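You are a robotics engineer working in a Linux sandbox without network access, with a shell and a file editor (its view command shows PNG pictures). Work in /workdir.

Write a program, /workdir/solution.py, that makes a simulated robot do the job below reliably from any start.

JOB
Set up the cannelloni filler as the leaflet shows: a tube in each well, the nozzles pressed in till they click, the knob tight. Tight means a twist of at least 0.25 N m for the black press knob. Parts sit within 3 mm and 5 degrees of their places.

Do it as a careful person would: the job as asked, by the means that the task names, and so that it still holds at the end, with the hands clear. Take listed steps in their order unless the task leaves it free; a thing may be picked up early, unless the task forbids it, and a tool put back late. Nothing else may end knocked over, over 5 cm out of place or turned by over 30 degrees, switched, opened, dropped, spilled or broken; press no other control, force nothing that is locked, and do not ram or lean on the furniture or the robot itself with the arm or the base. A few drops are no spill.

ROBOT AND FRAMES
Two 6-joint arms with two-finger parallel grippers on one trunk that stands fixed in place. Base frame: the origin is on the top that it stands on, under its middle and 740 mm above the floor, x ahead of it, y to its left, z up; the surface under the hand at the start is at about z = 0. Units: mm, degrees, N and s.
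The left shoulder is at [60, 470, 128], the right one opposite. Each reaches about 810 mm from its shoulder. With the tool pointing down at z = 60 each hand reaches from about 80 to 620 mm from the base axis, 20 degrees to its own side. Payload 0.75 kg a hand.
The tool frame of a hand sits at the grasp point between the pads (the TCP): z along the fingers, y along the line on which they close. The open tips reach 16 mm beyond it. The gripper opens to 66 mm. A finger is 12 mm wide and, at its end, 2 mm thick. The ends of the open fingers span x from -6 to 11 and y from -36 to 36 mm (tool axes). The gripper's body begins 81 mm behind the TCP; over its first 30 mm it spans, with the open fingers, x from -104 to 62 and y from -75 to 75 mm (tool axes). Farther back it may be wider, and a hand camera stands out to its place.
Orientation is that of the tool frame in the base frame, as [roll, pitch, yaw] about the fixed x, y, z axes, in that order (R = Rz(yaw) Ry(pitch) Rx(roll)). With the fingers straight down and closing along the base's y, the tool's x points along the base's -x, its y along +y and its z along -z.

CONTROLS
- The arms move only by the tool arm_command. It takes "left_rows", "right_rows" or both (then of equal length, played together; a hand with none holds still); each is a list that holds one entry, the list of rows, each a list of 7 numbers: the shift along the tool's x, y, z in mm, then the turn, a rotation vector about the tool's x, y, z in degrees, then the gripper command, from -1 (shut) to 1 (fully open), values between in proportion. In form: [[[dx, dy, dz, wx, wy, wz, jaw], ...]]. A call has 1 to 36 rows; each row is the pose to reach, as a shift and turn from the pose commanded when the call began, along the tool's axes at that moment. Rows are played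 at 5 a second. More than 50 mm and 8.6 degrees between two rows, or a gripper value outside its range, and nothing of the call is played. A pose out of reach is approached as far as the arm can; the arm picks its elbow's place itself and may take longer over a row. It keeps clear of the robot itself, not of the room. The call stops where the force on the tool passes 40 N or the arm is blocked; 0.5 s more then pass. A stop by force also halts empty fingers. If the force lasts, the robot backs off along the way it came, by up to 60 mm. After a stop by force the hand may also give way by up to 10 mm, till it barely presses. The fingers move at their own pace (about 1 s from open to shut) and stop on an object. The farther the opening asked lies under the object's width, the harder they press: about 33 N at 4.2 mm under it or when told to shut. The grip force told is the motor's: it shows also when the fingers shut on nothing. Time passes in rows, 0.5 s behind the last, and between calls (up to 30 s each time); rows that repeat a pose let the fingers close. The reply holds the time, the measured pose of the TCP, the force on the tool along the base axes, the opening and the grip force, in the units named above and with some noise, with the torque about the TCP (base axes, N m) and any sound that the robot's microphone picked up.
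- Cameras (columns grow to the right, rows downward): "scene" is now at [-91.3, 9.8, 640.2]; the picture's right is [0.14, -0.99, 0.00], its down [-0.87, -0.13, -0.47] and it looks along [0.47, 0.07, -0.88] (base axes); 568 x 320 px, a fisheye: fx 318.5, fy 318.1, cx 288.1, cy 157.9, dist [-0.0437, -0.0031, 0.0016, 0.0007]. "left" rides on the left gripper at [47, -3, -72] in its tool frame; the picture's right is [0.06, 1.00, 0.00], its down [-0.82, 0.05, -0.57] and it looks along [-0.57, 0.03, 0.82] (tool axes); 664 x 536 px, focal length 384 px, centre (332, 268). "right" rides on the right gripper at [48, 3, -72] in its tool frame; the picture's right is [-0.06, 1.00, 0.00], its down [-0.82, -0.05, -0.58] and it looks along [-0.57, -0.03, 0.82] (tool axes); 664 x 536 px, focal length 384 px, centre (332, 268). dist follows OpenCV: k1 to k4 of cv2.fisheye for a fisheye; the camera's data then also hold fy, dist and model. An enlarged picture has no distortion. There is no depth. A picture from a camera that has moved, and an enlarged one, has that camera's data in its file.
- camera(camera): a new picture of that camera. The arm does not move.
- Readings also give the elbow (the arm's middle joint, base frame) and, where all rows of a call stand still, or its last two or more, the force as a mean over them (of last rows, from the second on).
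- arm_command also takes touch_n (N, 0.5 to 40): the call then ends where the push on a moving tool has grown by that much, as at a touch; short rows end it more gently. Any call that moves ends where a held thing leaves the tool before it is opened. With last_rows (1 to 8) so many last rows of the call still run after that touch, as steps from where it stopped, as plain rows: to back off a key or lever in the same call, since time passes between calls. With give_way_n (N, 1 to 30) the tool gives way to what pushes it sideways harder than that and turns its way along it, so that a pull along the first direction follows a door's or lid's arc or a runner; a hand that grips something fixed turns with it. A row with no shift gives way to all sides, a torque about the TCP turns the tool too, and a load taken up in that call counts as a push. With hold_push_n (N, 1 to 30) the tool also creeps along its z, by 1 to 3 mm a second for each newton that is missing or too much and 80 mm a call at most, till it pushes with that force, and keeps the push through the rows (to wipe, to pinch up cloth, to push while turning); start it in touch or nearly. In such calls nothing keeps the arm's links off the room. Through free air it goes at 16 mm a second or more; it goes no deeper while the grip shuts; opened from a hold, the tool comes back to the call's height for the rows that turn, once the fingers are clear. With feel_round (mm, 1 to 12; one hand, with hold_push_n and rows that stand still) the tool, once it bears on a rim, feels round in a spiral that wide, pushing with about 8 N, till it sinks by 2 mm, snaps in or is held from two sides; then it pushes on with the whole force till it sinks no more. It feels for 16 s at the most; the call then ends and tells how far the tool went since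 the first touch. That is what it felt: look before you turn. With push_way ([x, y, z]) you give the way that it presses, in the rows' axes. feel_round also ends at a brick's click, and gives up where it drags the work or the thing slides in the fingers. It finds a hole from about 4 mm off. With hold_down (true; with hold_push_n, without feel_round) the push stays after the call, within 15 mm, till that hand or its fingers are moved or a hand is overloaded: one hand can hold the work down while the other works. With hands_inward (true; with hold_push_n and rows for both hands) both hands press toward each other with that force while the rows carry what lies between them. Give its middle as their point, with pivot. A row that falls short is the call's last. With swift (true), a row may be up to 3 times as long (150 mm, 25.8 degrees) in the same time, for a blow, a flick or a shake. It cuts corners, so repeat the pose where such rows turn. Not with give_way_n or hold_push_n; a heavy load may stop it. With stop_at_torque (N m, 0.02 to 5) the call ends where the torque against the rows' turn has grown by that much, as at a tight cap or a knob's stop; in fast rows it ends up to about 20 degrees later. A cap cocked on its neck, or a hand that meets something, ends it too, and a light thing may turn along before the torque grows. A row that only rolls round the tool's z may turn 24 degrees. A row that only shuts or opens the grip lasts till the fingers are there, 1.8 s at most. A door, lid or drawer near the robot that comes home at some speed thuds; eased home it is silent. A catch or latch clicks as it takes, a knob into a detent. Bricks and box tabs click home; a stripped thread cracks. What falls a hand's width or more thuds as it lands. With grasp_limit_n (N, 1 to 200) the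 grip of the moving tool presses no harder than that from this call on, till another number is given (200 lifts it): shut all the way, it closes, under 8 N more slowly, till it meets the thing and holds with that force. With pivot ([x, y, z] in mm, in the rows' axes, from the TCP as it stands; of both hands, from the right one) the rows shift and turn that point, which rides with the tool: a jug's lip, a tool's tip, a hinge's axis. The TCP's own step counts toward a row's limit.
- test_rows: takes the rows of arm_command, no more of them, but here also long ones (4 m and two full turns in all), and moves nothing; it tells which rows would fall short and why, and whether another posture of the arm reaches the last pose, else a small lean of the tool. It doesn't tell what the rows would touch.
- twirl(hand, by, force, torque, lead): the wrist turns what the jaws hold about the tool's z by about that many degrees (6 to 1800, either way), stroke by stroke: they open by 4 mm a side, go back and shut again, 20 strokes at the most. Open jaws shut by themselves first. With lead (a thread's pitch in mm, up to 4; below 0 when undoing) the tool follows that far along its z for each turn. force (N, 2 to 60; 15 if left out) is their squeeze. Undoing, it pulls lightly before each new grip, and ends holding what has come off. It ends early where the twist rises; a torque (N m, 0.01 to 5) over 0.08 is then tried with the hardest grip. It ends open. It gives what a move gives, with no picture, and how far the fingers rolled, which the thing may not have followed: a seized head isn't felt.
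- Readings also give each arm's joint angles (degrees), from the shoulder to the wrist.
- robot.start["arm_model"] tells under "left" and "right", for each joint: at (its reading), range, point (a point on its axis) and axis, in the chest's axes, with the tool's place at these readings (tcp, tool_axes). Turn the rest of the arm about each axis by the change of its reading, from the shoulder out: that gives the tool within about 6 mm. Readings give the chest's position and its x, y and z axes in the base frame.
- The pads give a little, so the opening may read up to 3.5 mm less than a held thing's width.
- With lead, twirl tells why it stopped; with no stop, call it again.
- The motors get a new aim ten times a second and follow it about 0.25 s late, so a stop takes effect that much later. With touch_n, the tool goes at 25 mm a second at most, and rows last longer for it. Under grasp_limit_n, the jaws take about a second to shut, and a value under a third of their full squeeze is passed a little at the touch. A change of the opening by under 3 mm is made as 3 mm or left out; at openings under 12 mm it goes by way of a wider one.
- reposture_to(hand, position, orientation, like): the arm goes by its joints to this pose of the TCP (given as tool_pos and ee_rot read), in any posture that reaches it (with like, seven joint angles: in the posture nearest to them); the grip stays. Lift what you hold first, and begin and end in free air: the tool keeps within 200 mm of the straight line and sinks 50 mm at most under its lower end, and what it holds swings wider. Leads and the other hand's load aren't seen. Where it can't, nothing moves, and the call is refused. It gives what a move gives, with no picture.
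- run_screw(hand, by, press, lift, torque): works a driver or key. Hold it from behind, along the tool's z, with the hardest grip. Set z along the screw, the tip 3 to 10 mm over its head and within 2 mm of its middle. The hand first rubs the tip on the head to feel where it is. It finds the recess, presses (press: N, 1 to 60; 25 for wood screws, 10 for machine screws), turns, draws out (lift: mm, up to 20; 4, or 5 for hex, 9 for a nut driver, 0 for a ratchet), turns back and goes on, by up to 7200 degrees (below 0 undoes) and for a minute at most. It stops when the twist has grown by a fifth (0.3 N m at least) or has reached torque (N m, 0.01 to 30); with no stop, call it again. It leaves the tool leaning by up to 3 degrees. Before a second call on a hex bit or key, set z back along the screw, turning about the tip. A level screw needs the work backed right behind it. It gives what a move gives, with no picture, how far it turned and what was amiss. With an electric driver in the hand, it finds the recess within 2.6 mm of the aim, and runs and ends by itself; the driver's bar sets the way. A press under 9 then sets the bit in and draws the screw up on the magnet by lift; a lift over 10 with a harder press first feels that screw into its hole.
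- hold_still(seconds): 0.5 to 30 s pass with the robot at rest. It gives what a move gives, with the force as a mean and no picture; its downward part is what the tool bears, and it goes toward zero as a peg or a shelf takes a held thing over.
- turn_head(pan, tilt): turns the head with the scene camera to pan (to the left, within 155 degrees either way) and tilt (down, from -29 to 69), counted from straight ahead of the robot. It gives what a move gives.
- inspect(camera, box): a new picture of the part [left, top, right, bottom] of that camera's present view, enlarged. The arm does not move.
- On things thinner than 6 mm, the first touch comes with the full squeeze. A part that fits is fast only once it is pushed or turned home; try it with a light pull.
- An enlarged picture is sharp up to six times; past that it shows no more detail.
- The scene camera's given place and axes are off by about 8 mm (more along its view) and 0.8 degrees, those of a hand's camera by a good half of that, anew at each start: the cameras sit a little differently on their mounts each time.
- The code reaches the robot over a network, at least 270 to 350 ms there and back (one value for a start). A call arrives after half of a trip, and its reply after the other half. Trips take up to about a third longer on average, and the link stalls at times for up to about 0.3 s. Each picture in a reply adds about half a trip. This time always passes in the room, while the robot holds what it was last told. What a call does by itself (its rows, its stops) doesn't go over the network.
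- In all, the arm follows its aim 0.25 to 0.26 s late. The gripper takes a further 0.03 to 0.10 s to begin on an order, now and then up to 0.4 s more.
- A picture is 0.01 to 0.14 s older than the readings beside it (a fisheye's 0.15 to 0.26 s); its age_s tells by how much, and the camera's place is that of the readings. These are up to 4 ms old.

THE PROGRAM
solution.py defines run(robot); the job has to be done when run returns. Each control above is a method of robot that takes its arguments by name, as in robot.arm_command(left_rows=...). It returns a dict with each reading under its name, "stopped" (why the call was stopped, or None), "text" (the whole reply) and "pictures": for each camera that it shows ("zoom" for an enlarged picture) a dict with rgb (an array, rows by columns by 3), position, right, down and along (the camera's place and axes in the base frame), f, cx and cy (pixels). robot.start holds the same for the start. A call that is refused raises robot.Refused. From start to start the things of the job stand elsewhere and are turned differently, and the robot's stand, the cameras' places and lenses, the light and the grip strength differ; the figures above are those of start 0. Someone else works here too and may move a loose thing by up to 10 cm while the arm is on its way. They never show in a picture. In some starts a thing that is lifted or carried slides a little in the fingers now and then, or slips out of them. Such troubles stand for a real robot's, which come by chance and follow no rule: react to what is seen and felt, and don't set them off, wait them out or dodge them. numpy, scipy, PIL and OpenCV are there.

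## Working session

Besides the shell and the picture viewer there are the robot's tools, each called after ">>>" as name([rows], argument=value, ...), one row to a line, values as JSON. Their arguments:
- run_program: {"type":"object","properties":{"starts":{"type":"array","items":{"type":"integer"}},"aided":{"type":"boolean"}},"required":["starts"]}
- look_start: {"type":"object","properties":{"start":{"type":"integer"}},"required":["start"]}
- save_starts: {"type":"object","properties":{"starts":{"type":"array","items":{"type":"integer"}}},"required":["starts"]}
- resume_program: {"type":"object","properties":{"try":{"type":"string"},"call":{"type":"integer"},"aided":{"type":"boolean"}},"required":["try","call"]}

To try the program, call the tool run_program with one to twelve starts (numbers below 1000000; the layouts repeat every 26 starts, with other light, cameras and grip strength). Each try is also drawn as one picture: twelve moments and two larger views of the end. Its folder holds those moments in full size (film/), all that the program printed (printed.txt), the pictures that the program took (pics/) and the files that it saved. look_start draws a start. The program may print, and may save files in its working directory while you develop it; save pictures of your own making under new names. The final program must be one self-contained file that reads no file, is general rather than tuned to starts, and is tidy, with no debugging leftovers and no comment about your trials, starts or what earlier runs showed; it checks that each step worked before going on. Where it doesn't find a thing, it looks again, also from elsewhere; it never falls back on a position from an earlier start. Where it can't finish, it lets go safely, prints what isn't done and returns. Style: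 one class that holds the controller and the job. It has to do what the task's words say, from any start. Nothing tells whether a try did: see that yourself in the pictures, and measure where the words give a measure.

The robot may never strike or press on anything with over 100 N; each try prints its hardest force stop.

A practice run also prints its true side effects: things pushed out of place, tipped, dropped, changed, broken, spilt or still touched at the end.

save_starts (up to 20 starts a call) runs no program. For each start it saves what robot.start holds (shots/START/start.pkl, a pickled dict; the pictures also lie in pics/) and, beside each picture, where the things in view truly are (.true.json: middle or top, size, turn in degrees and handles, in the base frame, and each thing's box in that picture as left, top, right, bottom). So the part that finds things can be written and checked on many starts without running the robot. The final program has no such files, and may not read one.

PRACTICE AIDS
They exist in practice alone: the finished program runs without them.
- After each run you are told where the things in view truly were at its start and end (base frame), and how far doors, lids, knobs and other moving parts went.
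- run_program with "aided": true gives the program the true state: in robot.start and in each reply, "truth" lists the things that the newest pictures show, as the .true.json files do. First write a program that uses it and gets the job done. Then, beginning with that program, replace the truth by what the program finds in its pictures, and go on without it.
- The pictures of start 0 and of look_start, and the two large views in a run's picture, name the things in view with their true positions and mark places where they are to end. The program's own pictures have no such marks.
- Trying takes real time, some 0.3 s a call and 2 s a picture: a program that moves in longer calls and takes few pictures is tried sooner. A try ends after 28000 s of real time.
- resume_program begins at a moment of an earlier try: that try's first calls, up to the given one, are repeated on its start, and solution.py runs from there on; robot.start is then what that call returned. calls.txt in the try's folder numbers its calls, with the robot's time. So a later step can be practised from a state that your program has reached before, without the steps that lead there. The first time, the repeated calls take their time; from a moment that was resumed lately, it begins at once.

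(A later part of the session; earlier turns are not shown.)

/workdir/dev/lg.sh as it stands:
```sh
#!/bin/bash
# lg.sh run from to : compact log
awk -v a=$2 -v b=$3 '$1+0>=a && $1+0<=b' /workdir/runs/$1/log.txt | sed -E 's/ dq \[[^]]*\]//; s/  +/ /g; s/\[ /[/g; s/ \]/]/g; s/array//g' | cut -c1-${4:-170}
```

View /workdir/runs/080_start303/film.png

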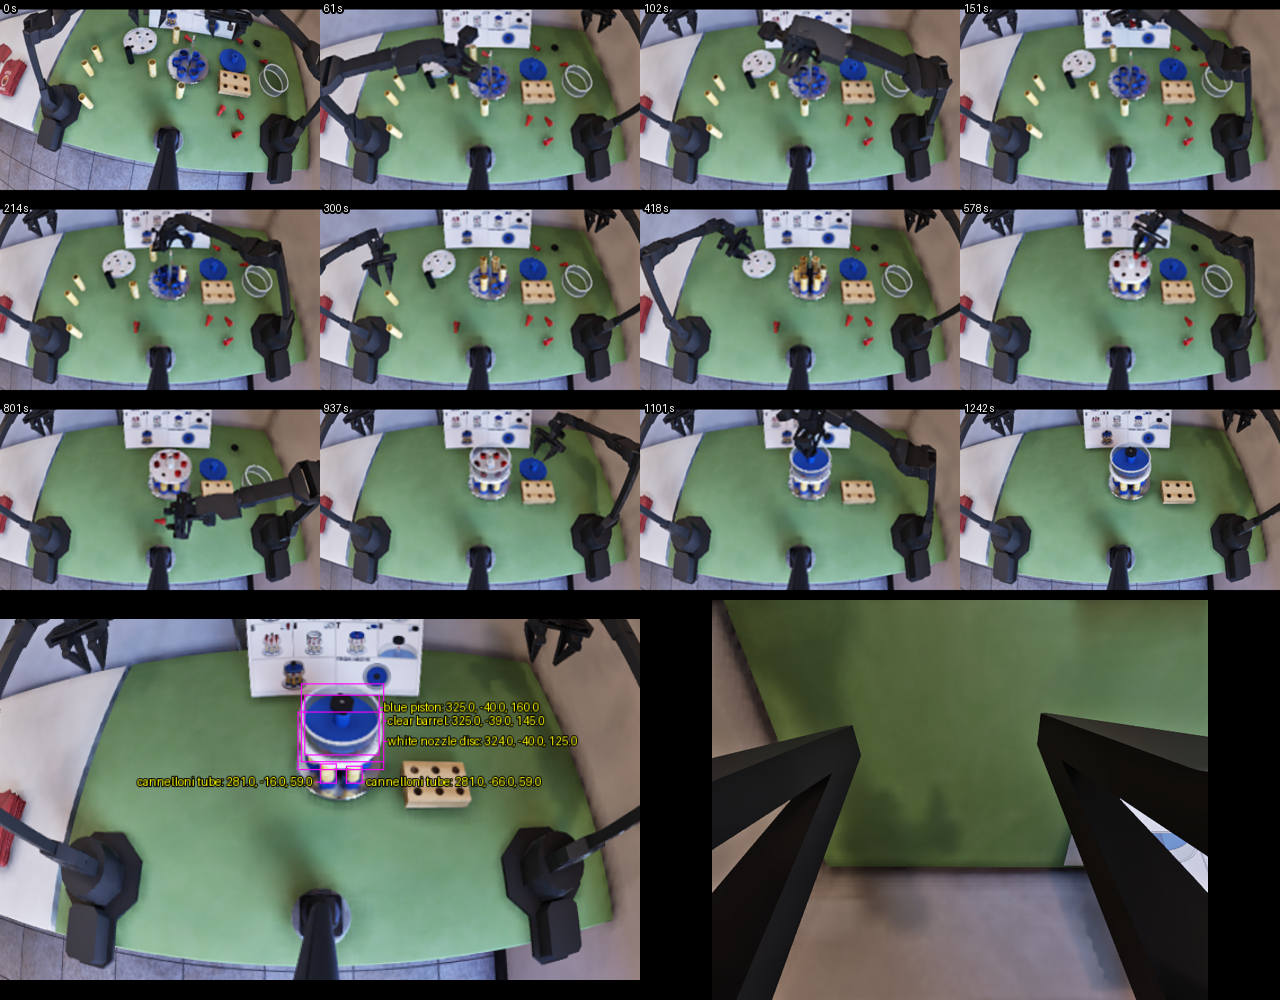

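```bash
cd /workdir && bash dev/lg.sh 080_start300 262 335 150 | grep -v "pick/\|settle"; echo ......; bash dev/lg.sh 080_start300 400 432 150 | grep -v "pick/\|settle"
```

```text
262 TEXT arm_command None heard: snap
262 press/push r 4 pad [368. -10.7 127.] err [0.3 0.4 -0.2] F [0.9 1.3 22.2] w 22.4 30.8
263 press/push r 4 pad [368.1 -10.6 127.] err [0.4 0.5 -0.2] F [-0.9 -1.3 6.4] w 22.4 31.2
264 let_go/set_jaws r 3 pad [368.1 -11.4 125.2] err [-0. -0.8 -1.9] F [-0.5 -1.1 0.3] w 33.4 0.1
265 let_go/glide r 7 pad [388.4 -39.1 152.3] err [-2.4 -0.7 -1.9] F [1. 1.6 -3.4] w 33.4 0.1
266 fit check nozzle share 1.00 n 48 [1.2 0.1 -0.6 0. 0.1 0.]
266 fit measure_disc disc share 0.93 n 314 [-0.6 2.1 0.2 -0.1 0.2 0.1]
266 ADVANCE nozzle cpu 56 wall 672
266 PLAN nozzle 0.2s ('right', ([173.2, -115.5, 5.4]), 'tilt 45', 'cost 10.9', 'slot', ([-50., 0., -20.]))
267 travel/cross r 26 pad [121.2 -147.4 52.8] err [-0.6 2.4 0.4] F [-0.4 0.3 3.] w 38.4 0.1
268 fit refit nozzle share 0.87 n 87 [3.1 1.5 -0.2 0.1 -0.1 -0.3]
272 lift/glide r 6 pad [145.7 -137.8 36.6] err [1.3 -2.3 -1.2] F [-0.5 0.3 -4.2] w 22.4 31.0
273 fit measure_grip nozzle share 0.91 n 85 [0.5 0. -0.2 0.3 -0. 0.3]
274 travel/cross r 33 pad [284.6 -11.3 171.8] err [0.4 0.9 1.8] F [-0.3 0.8 3.] w 22.4 30.7
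275 fit measure_grip nozzle share 0.92 n 88 [-0.1 -0.1 0.1 0.1 0.1 0.1]
275 fit measure_disc disc share 0.97 n 290 [-0.4 0.5 -0.3 0.2 -0. -0.1]
276 put/glide r 4 pad [282.9 -11.7 159.5] err [-0.6 0.3 -1.3] F [0. -1.9 1.] w 22.4 30.9
276 skew -0.6
277 lower/nudge r 5 pad [284.1 -11.8 149.2] err [0.3 -0.6 1.4] F [0.2 -2.7 0.3] w 22.4 31.2
278 lower/glide r 7 pad [285. -13. 127.9] err [1.5 -1. 1.6] F [-0.2 0.7 3.5] w 22.4 31.2
279 press/push r 4 pad [284.7 -12.3 125.8] err [1.2 -0.3 -0.5] F [0.7 2.4 12.1] w 22.4 31.3
280 press/push r 4 pad [284.5 -12.4 125.3] err [1. -0.4 -1.] F [-0.3 -1.5 16.3] w 22.4 31.3
281 TEXT arm_command None heard: snap
281 press/push r 4 pad [284.7 -12.6 124.7] err [1.1 -0.5 -1.6] F [0.7 0.1 19.7] w 22.4 31.2
282 press/push r 4 pad [284.6 -12.7 124.8] err [1. -0.7 -1.5] F [0.9 0.6 2.6] w 22.4 30.8
283 let_go/set_jaws r 3 pad [284. -13.1 124.1] err [-0.6 -0.4 -0.7] F [0.4 -1.2 1.3] w 33.4 0.0
284 let_go/glide r 7 pad [259. -31.5 157.7] err [0.7 -0.8 1.2] F [1.2 7.1 -1.3] w 33.4 0.1
285 fit check nozzle share 0.98 n 55 [0.7 -2.6 -1.3 0. 0.4 -0.]
285 fit measure_disc disc share 0.98 n 251 [0.5 -0. -0.7 0.2 -0.1 2.3]
285 ADVANCE nozzle cpu 58 wall 721
285 PLAN nozzle 0.1s ('right', ([204.1, -297.6, 5.4]), 'tilt 52', 'cost 12.8', 'slot', ([-25. , 43.3, -20.]))
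287 travel/cross r 37 pad [263.9 -298.2 52.8] err [2.4 0.2 -1.7] F [1.6 0.2 2.] w 38.4 0.0
288 fit refit nozzle share 1.00 n 95 [1.9 3.1 0.3 -0.1 0.2 10.]
288 fit refit nozzle share 0.99 n 100 [2.2 0.8 0.3 -0. -0. 0.1]
292 lift/glide r 6 pad [241.9 -287.9 39.2] err [-2.1 0.5 -0.7] F [-0.4 0.1 -5.2] w 22.4 31.2
293 fit measure_grip nozzle share 1.00 n 84 [-0. -0. 0.9 0.4 0.2 -0.5]
294 travel/cross r 28 pad [280.8 37. 172.6] err [-0.5 1.3 1.] F [-2.1 -12.7 -2.5] w 22.4 30.9
295 fit measure_grip nozzle share 0.99 n 83 [-0. -0. 0.1 -0.1 -0.1 0.1]
295 fit measure_disc disc share 0.97 n 312 [1.4 -0.2 0.7 0.3 -0.4 0.2]
296 put/glide r 9 pad [283.6 35.2 163.1] err [1.1 -0.9 -0.3] F [0.4 7.7 -1.4] w 22.4 31.5
298 skew 1.9
299 lower/nudge r 10 pad [284.2 35.9 150.7] err [1.6 -0.9 0.3] F [-0.9 -10.9 -1.1] w 22.4 30.9
300 lower/glide r 12 pad [282. 34.7 131.3] err [-0.4 -1.4 2.4] F [1.6 17.1 0.] w 22.4 30.7
301 press/push r 4 pad [282.2 34.9 130.6] err [-0.2 -1.2 1.7] F [-0.2 -4.1 2.4] w 22.4 31.2
302 press/push r 4 pad [282.3 35.3 130.2] err [-0.1 -0.8 1.3] F [-1.2 -10.4 4.7] w 22.4 31.3
303 press/push r 4 pad [282.5 35.8 130.1] err [0. -0.2 1.2] F [-0.9 -3.2 11.1] w 22.4 30.9
304 press/push r 4 pad [282.3 36.1 128.1] err [-0.2 0.1 -0.8] F [1.2 5.8 15.2] w 22.4 31.1
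305 press/push r 4 pad [282.3 36.1 125.4] err [-0.2 -0. -3.5] F [0.9 -3.4 17.1] w 22.4 30.9
306 press/push r 4 pad [282.2 35.9 124.8] err [-0.3 -0.2 -4.1] F [1.2 6.8 20.7] w 22.4 31.0
307 press/push r 4 pad [282.2 35.8 124.7] err [-0.3 -0.3 -4.2] F [1.8 12. 27.6] w 22.4 30.6
308 press/push r 4 pad [282.1 35.6 124.7] err [-0.4 -0.4 -4.2] F [1.2 1. 25.2] w 22.4 31.3
309 press/push r 4 pad [282.1 35.6 124.7] err [-0.4 -0.4 -4.2] F [0.6 2.3 27.] w 22.4 31.4
310 press/push r 4 pad [282.1 35.5 124.6] err [-0.3 -0.5 -4.3] F [0.2 -8.7 28.9] w 22.4 30.7
311 press/push r 4 pad [281.6 33.7 126.5] err [-0.8 -2.3 -2.4] F [0.8 4.5 -3.7] w 22.4 30.5
312 put/glide r 12 pad [280.7 33.9 171.7] err [-1.7 -2.1 -0.7] F [-0.7 -10.2 -2.8] w 22.4 31.3
313 fit measure_grip nozzle share 0.30 n 25 [0.3 0. 0.7 0.1 -0.1 -0.2]
313 fit measure_grip nozzle share 0.96 n 75 [-3.9 -0.1 -3.5 -0.6 -2.3 0.7]
313 fit measure_disc disc share 0.97 n 319 [0.6 -0.6 0.6 0.1 -0.6 1.8]
314 put/glide r 9 pad [282.7 35.1 159.1] err [1.3 1.2 1.2] F [1.8 18.1 0.9] w 22.4 31.1
317 skew 3.7
318 lower/nudge r 10 pad [281. 35.6 146.] err [-0.5 0.8 1.2] F [-1.8 -14.2 -2.6] w 22.4 30.6
319 lower/glide r 7 pad [281.6 34. 125.8] err [0.2 0.1 2.4] F [2.3 16.5 1.6] w 22.4 32.0
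320 press/push r 4 pad [281.6 33.8 125.3] err [0.2 -0.1 1.9] F [1.2 0.2 3.5] w 22.4 31.4
321 press/push r 4 pad [281.7 33.9 125.3] err [0.3 -0. 1.9] F [-1.1 -9.9 5.7] w 22.4 31.5
322 press/push r 4 pad [282. 35.3 125.] err [0.6 1.3 1.7] F [0.3 10. 16.1] w 22.4 30.9
323 press/push r 4 pad [282.1 35.5 124.9] err [0.7 1.6 1.6] F [0.7 8.5 17.9] w 22.4 31.1
324 press/push r 4 pad [282.1 35.4 124.8] err [0.7 1.5 1.4] F [-0.1 -0.2 18.3] w 22.4 30.8
325 press/push r 4 pad [282.1 35.2 124.8] err [0.7 1.3 1.4] F [1.2 -6.1 21.1] w 22.4 30.9
326 press/push r 4 pad [282.1 35.2 124.6] err [0.7 1.3 1.2] F [1.7 8.6 27.6] w 22.4 31.4
327 press/push r 4 pad [282.1 35.2 124.6] err [0.7 1.3 1.2] F [1.4 0.5 28.] w 22.4 31.6
328 press/push r 4 pad [282.1 35.2 124.6] err [0.7 1.3 1.2] F [0.5 0.8 29.3] w 22.4 30.8
329 press/push r 4 pad [282.1 35.2 124.6] err [0.7 1.3 1.2] F [1.4 5.5 32.6] w 22.4 31.2
330 press/push r 4 pad [281.6 34.3 125.3] err [0.2 0.4 1.9] F [0.3 2. 0.1] w 22.4 30.8
331 put/glide r 12 pad [281.2 32.1 164.1] err [-0.2 -1.8 -2.8] F [-1.3 -9.8 -3.4] w 22.4 31.1
332 fit measure_grip nozzle share 0.96 n 75 [-0. 0.1 -0. 0.1 -0.2 -0.1]
332 fit measure_disc disc share 0.98 n 329 [0.6 -0.7 0.8 0.1 -0.3 0.8]
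333 put/glide r 9 pad [280.9 34. 161.4] err [0.6 1.2 3.2] F [1.1 11.4 0.1] w 22.4 31.1
334 skew 4.5
335 lower/nudge r 6 pad [278.7 33.3 145.] err [-1.5 -0.4 -0.2] F [0.8 2.4 1.] w 22.4 31.5
......
400 travel/cross r 31 pad [151.2 -179. 53.9] err [1.1 1.6 1.5] F [1.4 0.7 3.2] w 38.4 0.1
401 fit refit nozzle share 0.91 n 92 [-2.3 -0.1 -0.1 -0. 0.1 0.7]
405 lift/glide r 6 pad [122.3 -182.2 37.9] err [-1.7 -2.3 -1.1] F [0. -0.6 -5.3] w 22.4 30.9
406 fit measure_grip nozzle share 0.95 n 87 [-0.1 0. 0.5 -0.3 0.3 -0.3]
407 travel/cross r 24 pad [280.3 30.9 173.5] err [-0.2 0.2 3.3] F [-0.1 2.3 2.4] w 22.4 30.7
408 fit measure_grip nozzle share 0.93 n 84 [0.4 -0. 0.6 0.2 0.1 0.2]
408 fit measure_disc disc share 0.97 n 308 [-0.1 -0.2 -0.3 -0.2 -0.3 -2.]
409 put/glide r 9 pad [280.1 31.3 157.6] err [-0.4 -1.1 -3.3] F [-2.7 -13.8 -3.3] w 22.4 31.0
410 skew 5.4
411 lower/nudge r 11 pad [280.3 33.5 149.3] err [-0.4 0.5 1.5] F [-3. -14.9 -2.2] w 22.4 30.6
412 lower/glide r 7 pad [280.8 33.8 127.8] err [0.4 1.4 1.5] F [1.9 16.4 2.2] w 22.4 31.5
413 press/push r 4 pad [280.9 34.1 127.5] err [0.5 1.7 1.2] F [1.8 8.7 4.9] w 22.4 30.9
414 press/push r 4 pad [281.3 35. 127.2] err [0.8 2.6 0.9] F [0.3 -1.9 6.4] w 22.4 30.9
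415 press/push r 4 pad [281.5 35.2 126.9] err [1. 2.8 0.5] F [0.2 -2. 11.3] w 22.4 30.9
416 press/push r 4 pad [281.6 35.2 126.4] err [1.1 2.8 0.] F [1.7 3.7 15.1] w 22.4 31.2
417 press/push r 4 pad [281.7 35.3 126.2] err [1.2 2.9 -0.1] F [1.1 2.8 19.5] w 22.4 31.2
418 TEXT arm_command None heard: snap
418 press/push r 4 pad [281.9 35.7 125.5] err [1.5 3.3 -0.8] F [1.5 0.7 20.9] w 22.4 31.1
419 press/push r 4 pad [281.1 34.7 126.1] err [0.7 2.3 -0.2] F [1.5 8.3 -2.4] w 22.4 30.9
420 press/nudge r 3 pad [281.6 35.6 126.5] err [-0.3 -0.7 0.4] F [-2.9 -13.7 -1.1] w 22.4 31.5
421 let_go/set_jaws r 3 pad [281.7 36. 126.2] err [0.1 0.4 -0.3] F [-1.5 -13.3 -1.7] w 33.4 0.0
422 let_go/glide r 12 pad [251. 43.9 159.1] err [-0.7 -1.7 0.5] F [-1.2 -14.8 -2.9] w 33.4 0.0
423 fit check nozzle share 0.98 n 55 [-0.4 3.2 -0.8 -0.5 0.1 0.]
423 fit measure_disc disc share 0.98 n 277 [-0.1 -0.3 -0.4 0. -0.2 -4.1]
423 ADVANCE nozzle cpu 64 wall 1118
423 PLAN nozzle 0.3s ('right', ([363.7, -280.2, 5.7]), 'tilt 90', 'cost 10.4', 'RELAY', ([125.2, 45.2, 5.5]))
424 travel/cross r 31 pad [338.1 -278.6 58.6] err [2.3 1.4 0.2] F [1.1 0.4 3.3] w 38.4 0.2
425 fit refit nozzle share 1.00 n 97 [-0. 0.1 -0.8 -0. -0.1 -0.]
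425 fit refit knob share 0.96 n 82 [3.2 0.4 -1. -0.1 -0.1 -0.2]
431 lift/glide r 6 pad [323.7 -281.8 38.3] err [-2. -3. -0.7] F [0. 0.5 -4.6] w 22.4 30.8
432 fit measure_grip nozzle share 0.94 n 73 [-0.3 0. -0.2 0. -0. 0.1]
```

```bash
cd /workdir && bash dev/lg.sh 080_start310 388 432 150 | grep -v "pick/\|settle"; for r in runs/080_*; do echo $r $(grep "skew" $r/log.txt | awk '{print $3}' | tr '\n' ' '); done
```

```text
388 fit refit barrel share 0.83 n 65 [2. -4. 1.7 0.1 -0.3 -0.9]
392 lift/glide r 6 pad [320.2 -314.8 69.2] err [-1.4 -1. -2.] F [-0.1 -0.2 -5.3] w 1.8 33.0
393 fit measure_grip barrel share 0.92 n 35 [-0.2 -0.1 2.4 -0. -0. -0.1]
394 travel/cross r 34 pad [222.3 17.9 251.7] err [0.6 -0.1 -0.4] F [-3.7 -9.5 -5.] w 1.8 33.1
395 fit measure_grip barrel share 0.92 n 34 [-0.2 -0.2 0.9 0.7 0.4 0.1]
395 fit measure_disc disc share 0.93 n 339 [0.1 -0.2 -0.3 0.1 0.1 0.]
396 put/glide r 13 pad [221. 18.6 172.] err [-0.6 0.4 -1.6] F [4.1 12.9 1.7] w 1.8 33.2
397 lower/nudge r 5 pad [221.6 20.5 167.5] err [-0.1 0.9 5.5] F [-3.8 -7.7 0.2] w 1.8 32.9
398 lower/wiggle r 22 pad [221. 19.7 165.9] err [-0.6 0.1 3.9] F [-5.5 -13.5 -0.6] w 2.0 32.9
399 lower/nudge r 3 pad [220.9 19.7 165.8] err [-0.7 0.1 3.8] F [-5.4 -12.5 -1.] w 2.0 33.0
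400 fit measure_grip barrel share 1.00 n 24 [-0.9 -0.3 0.4 0.1 0.2 0.2]
401 fit measure_disc disc share 0.88 n 106 [-0.1 0.1 -1.3 0.1 -0.1 -1.9]
401 skew 1.5
401 skew 1.5
402 square/glide r 6 pad [220. 20.8 165.5] err [0.2 -0.4 0.7] F [-1.7 -7.3 3.] w 2.0 33.0
403 fit measure_disc disc share 0.88 n 103 [-0.2 0. -1.3 0.2 -0.2 -1.1]
403 skew 0.4
404 let_go/set_jaws r 3 pad [221.1 20.7 163.8] err [1.2 -0.4 -1.] F [0.9 1.7 3.5] w 13.0 0.0
405 let_go/glide r 7 pad [224.9 14.3 206.8] err [0.5 -0.8 -2.4] F [-4.4 -10.1 -4.9] w 13.0 0.1
406 travel/cross r 6 pad [244.7 19.8 291.2] err [1.3 0.2 -1.3] F [-0.3 0.5 -2.2] w 66.0 0.0
407 fit measure_disc disc share 0.94 n 282 [0.7 0.1 -1.2 -0. -0. -0.4]
407 skew -0.0
407 fit check barrel share 0.73 n 132 [0.6 0.8 3. 0.1 0.4 0.]
407 SETBACK Setback: the barrel is not in its place.
407 RECOVER Setback: the barrel is not in its place.
408 park/cross r 15 pad [375.1 -416.9 290.5] err [0.6 1.3 0.3] F [7. 1.8 4.] w 66.0 0.0
409 restate right [9.0, -5.0, 0.0, 82.0, 0.2, 102.9, 8.9]
412 SURVEY bas[276 60 20] lea[495 65 1] blo[214 -140 18] pis[373 -164 20] bar[276 58 147] kno[439 -339 11]
412 TRUTH
412 ADVANCE barrel cpu 79 wall 1000
412 PLAN barrel 0.3s ('left', ([275.7, 58.4, 119.7]), 'tilt 10', 'cost 12.7', 'slot', ([0., 0., 8.]))
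413 travel/cross l 13 pad [223.4 104.1 206.1] err [-0.1 -0.7 0.4] F [0.2 0.2 2.1] w 26.5 0.0
414 fit refit barrel share 0.87 n 60 [0.9 1.2 1.6 2.6 -0. 0.1]
418 lift/glide l 14 pad [219.2 99.7 252.9] err [-0.6 1.5 -2.6] F [-4.4 7.1 -5.6] w 1.8 32.8
419 fit measure_grip barrel share 0.93 n 40 [-0.7 0.3 0.6 -0.4 0.4 -0.2]
420 travel/cross l 5 pad [210.8 76.1 249.8] err [1. -0.4 -1.6] F [4.7 -8.1 3.] w 1.8 32.9
421 fit measure_grip barrel share 0.93 n 40 [0.1 0. -0.4 -0.3 -0.1 -0.]
421 fit measure_disc disc share 0.93 n 350 [-0.4 -0.7 -0.9 -0.1 -0. -0.]
422 put/glide l 10 pad [209.1 76.8 173.] err [-0.8 -0.5 1.8] F [1.7 -0.5 1.8] w 1.8 33.1
424 lower/nudge l 5 pad [210.4 75.7 160.6] err [0. -0.6 1.2] F [-2.8 6.3 -2.3] w 1.8 33.3
425 lower/wiggle l 22 pad [209.3 75.2 160.6] err [-1.1 -1.1 1.2] F [1.5 -6. 0.8] w 1.8 33.0
426 lower/nudge l 3 pad [209.8 75.3 160.4] err [-0.6 -0.9 1.5] F [0.4 -1.6 4.2] w 1.8 32.9
427 fit measure_grip barrel share 0.96 n 22 [0. 0.1 -0.1 0. -0. 0.]
428 fit measure_disc disc share 0.83 n 110 [-0.4 -0.1 -0.3 -0.3 0.2 0.4]
428 skew 0.3
429 let_go/set_jaws l 3 pad [209.8 75.3 160.4] err [-0.6 -0.9 1.5] F [-0.4 1.4 -0.5] w 12.8 0.1
430 let_go/glide l 7 pad [212.5 84. 202.5] err [-0.1 1.4 -0.9] F [-0.3 0.2 -3.9] w 12.8 0.2
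431 travel/cross l 5 pad [280.9 100.6 259.5] err [-0.5 -0.1 0.1] F [5.1 -7.4 4.3] w 66.0 0.0
432 fit measure_disc disc share 0.97 n 295 [-0.4 -0.2 -0.7 0.1 -0.1 0.3]
432 skew 0.6
432 fit check barrel share 0.90 n 150 [0.4 -0.2 1.1 -1.1 -0. 0.]
432 ADVANCE piston cpu 81 wall 1076
432 PLAN piston 0.2s ('right', ([373.3, -163.6, 0.3]), 'tilt 25', 'cost 8.8', 'slot', ([0., 0., 140.]))
runs/080_start300 -0.2 0.4 -0.6 -0.6 1.9 3.7 4.5 5.5 7.2 7.5 5.4 1.4 -0.4 -0.3
runs/080_start301 -0.6 -0.7 -2.4 0.8 0.3 1.0 0.6 0.6
runs/080_start302 -0.2 0.2 -0.3 0.2 0.3 -3.9 -1.5 -1.9 -1.9 -0.1 -0.0
runs/080_start303 -0.2 0.1 -1.5 -0.3 0.2 0.2 1.3 1.3 0.1 -0.1
runs/080_start304 0.0 -1.3 -2.1 0.2 -0.6 -0.1 -0.0 -0.0
runs/080_start305 -0.1 -0.2 0.8 3.2 0.6 1.0 1.4 1.4 1.0 0.9
runs/080_start306 -0.2 0.1 -0.3 -0.3 -0.8 -0.1 -0.0 2.7 2.7 1.5 1.5 0.7 0.6
runs/080_start307 0.2 -4.2 -5.2 -0.6 0.3 -0.8 -0.2 -0.1
runs/080_start308 0.3 2.0 0.0 1.6 -0.5 1.7 -1.6 -1.6 -1.4 -1.4 -1.3 -1.3 -1.2 -1.2 -0.5 -0.1
runs/080_start309 0.1 -0.8 -1.9 1.7 -0.5 -2.1 2.5 2.5 2.1 2.1 1.5 1.5 0.1 0.2
runs/080_start310 0.1 -3.0 -3.5 -0.3 -0.1 0.2 1.5 1.5 0.4 -0.0 0.3 0.6
runs/080_start311 -0.0 2.5 1.3 0.3 4.6 -0.9 1.7 1.7 1.2 1.2 0.0 0.2
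```

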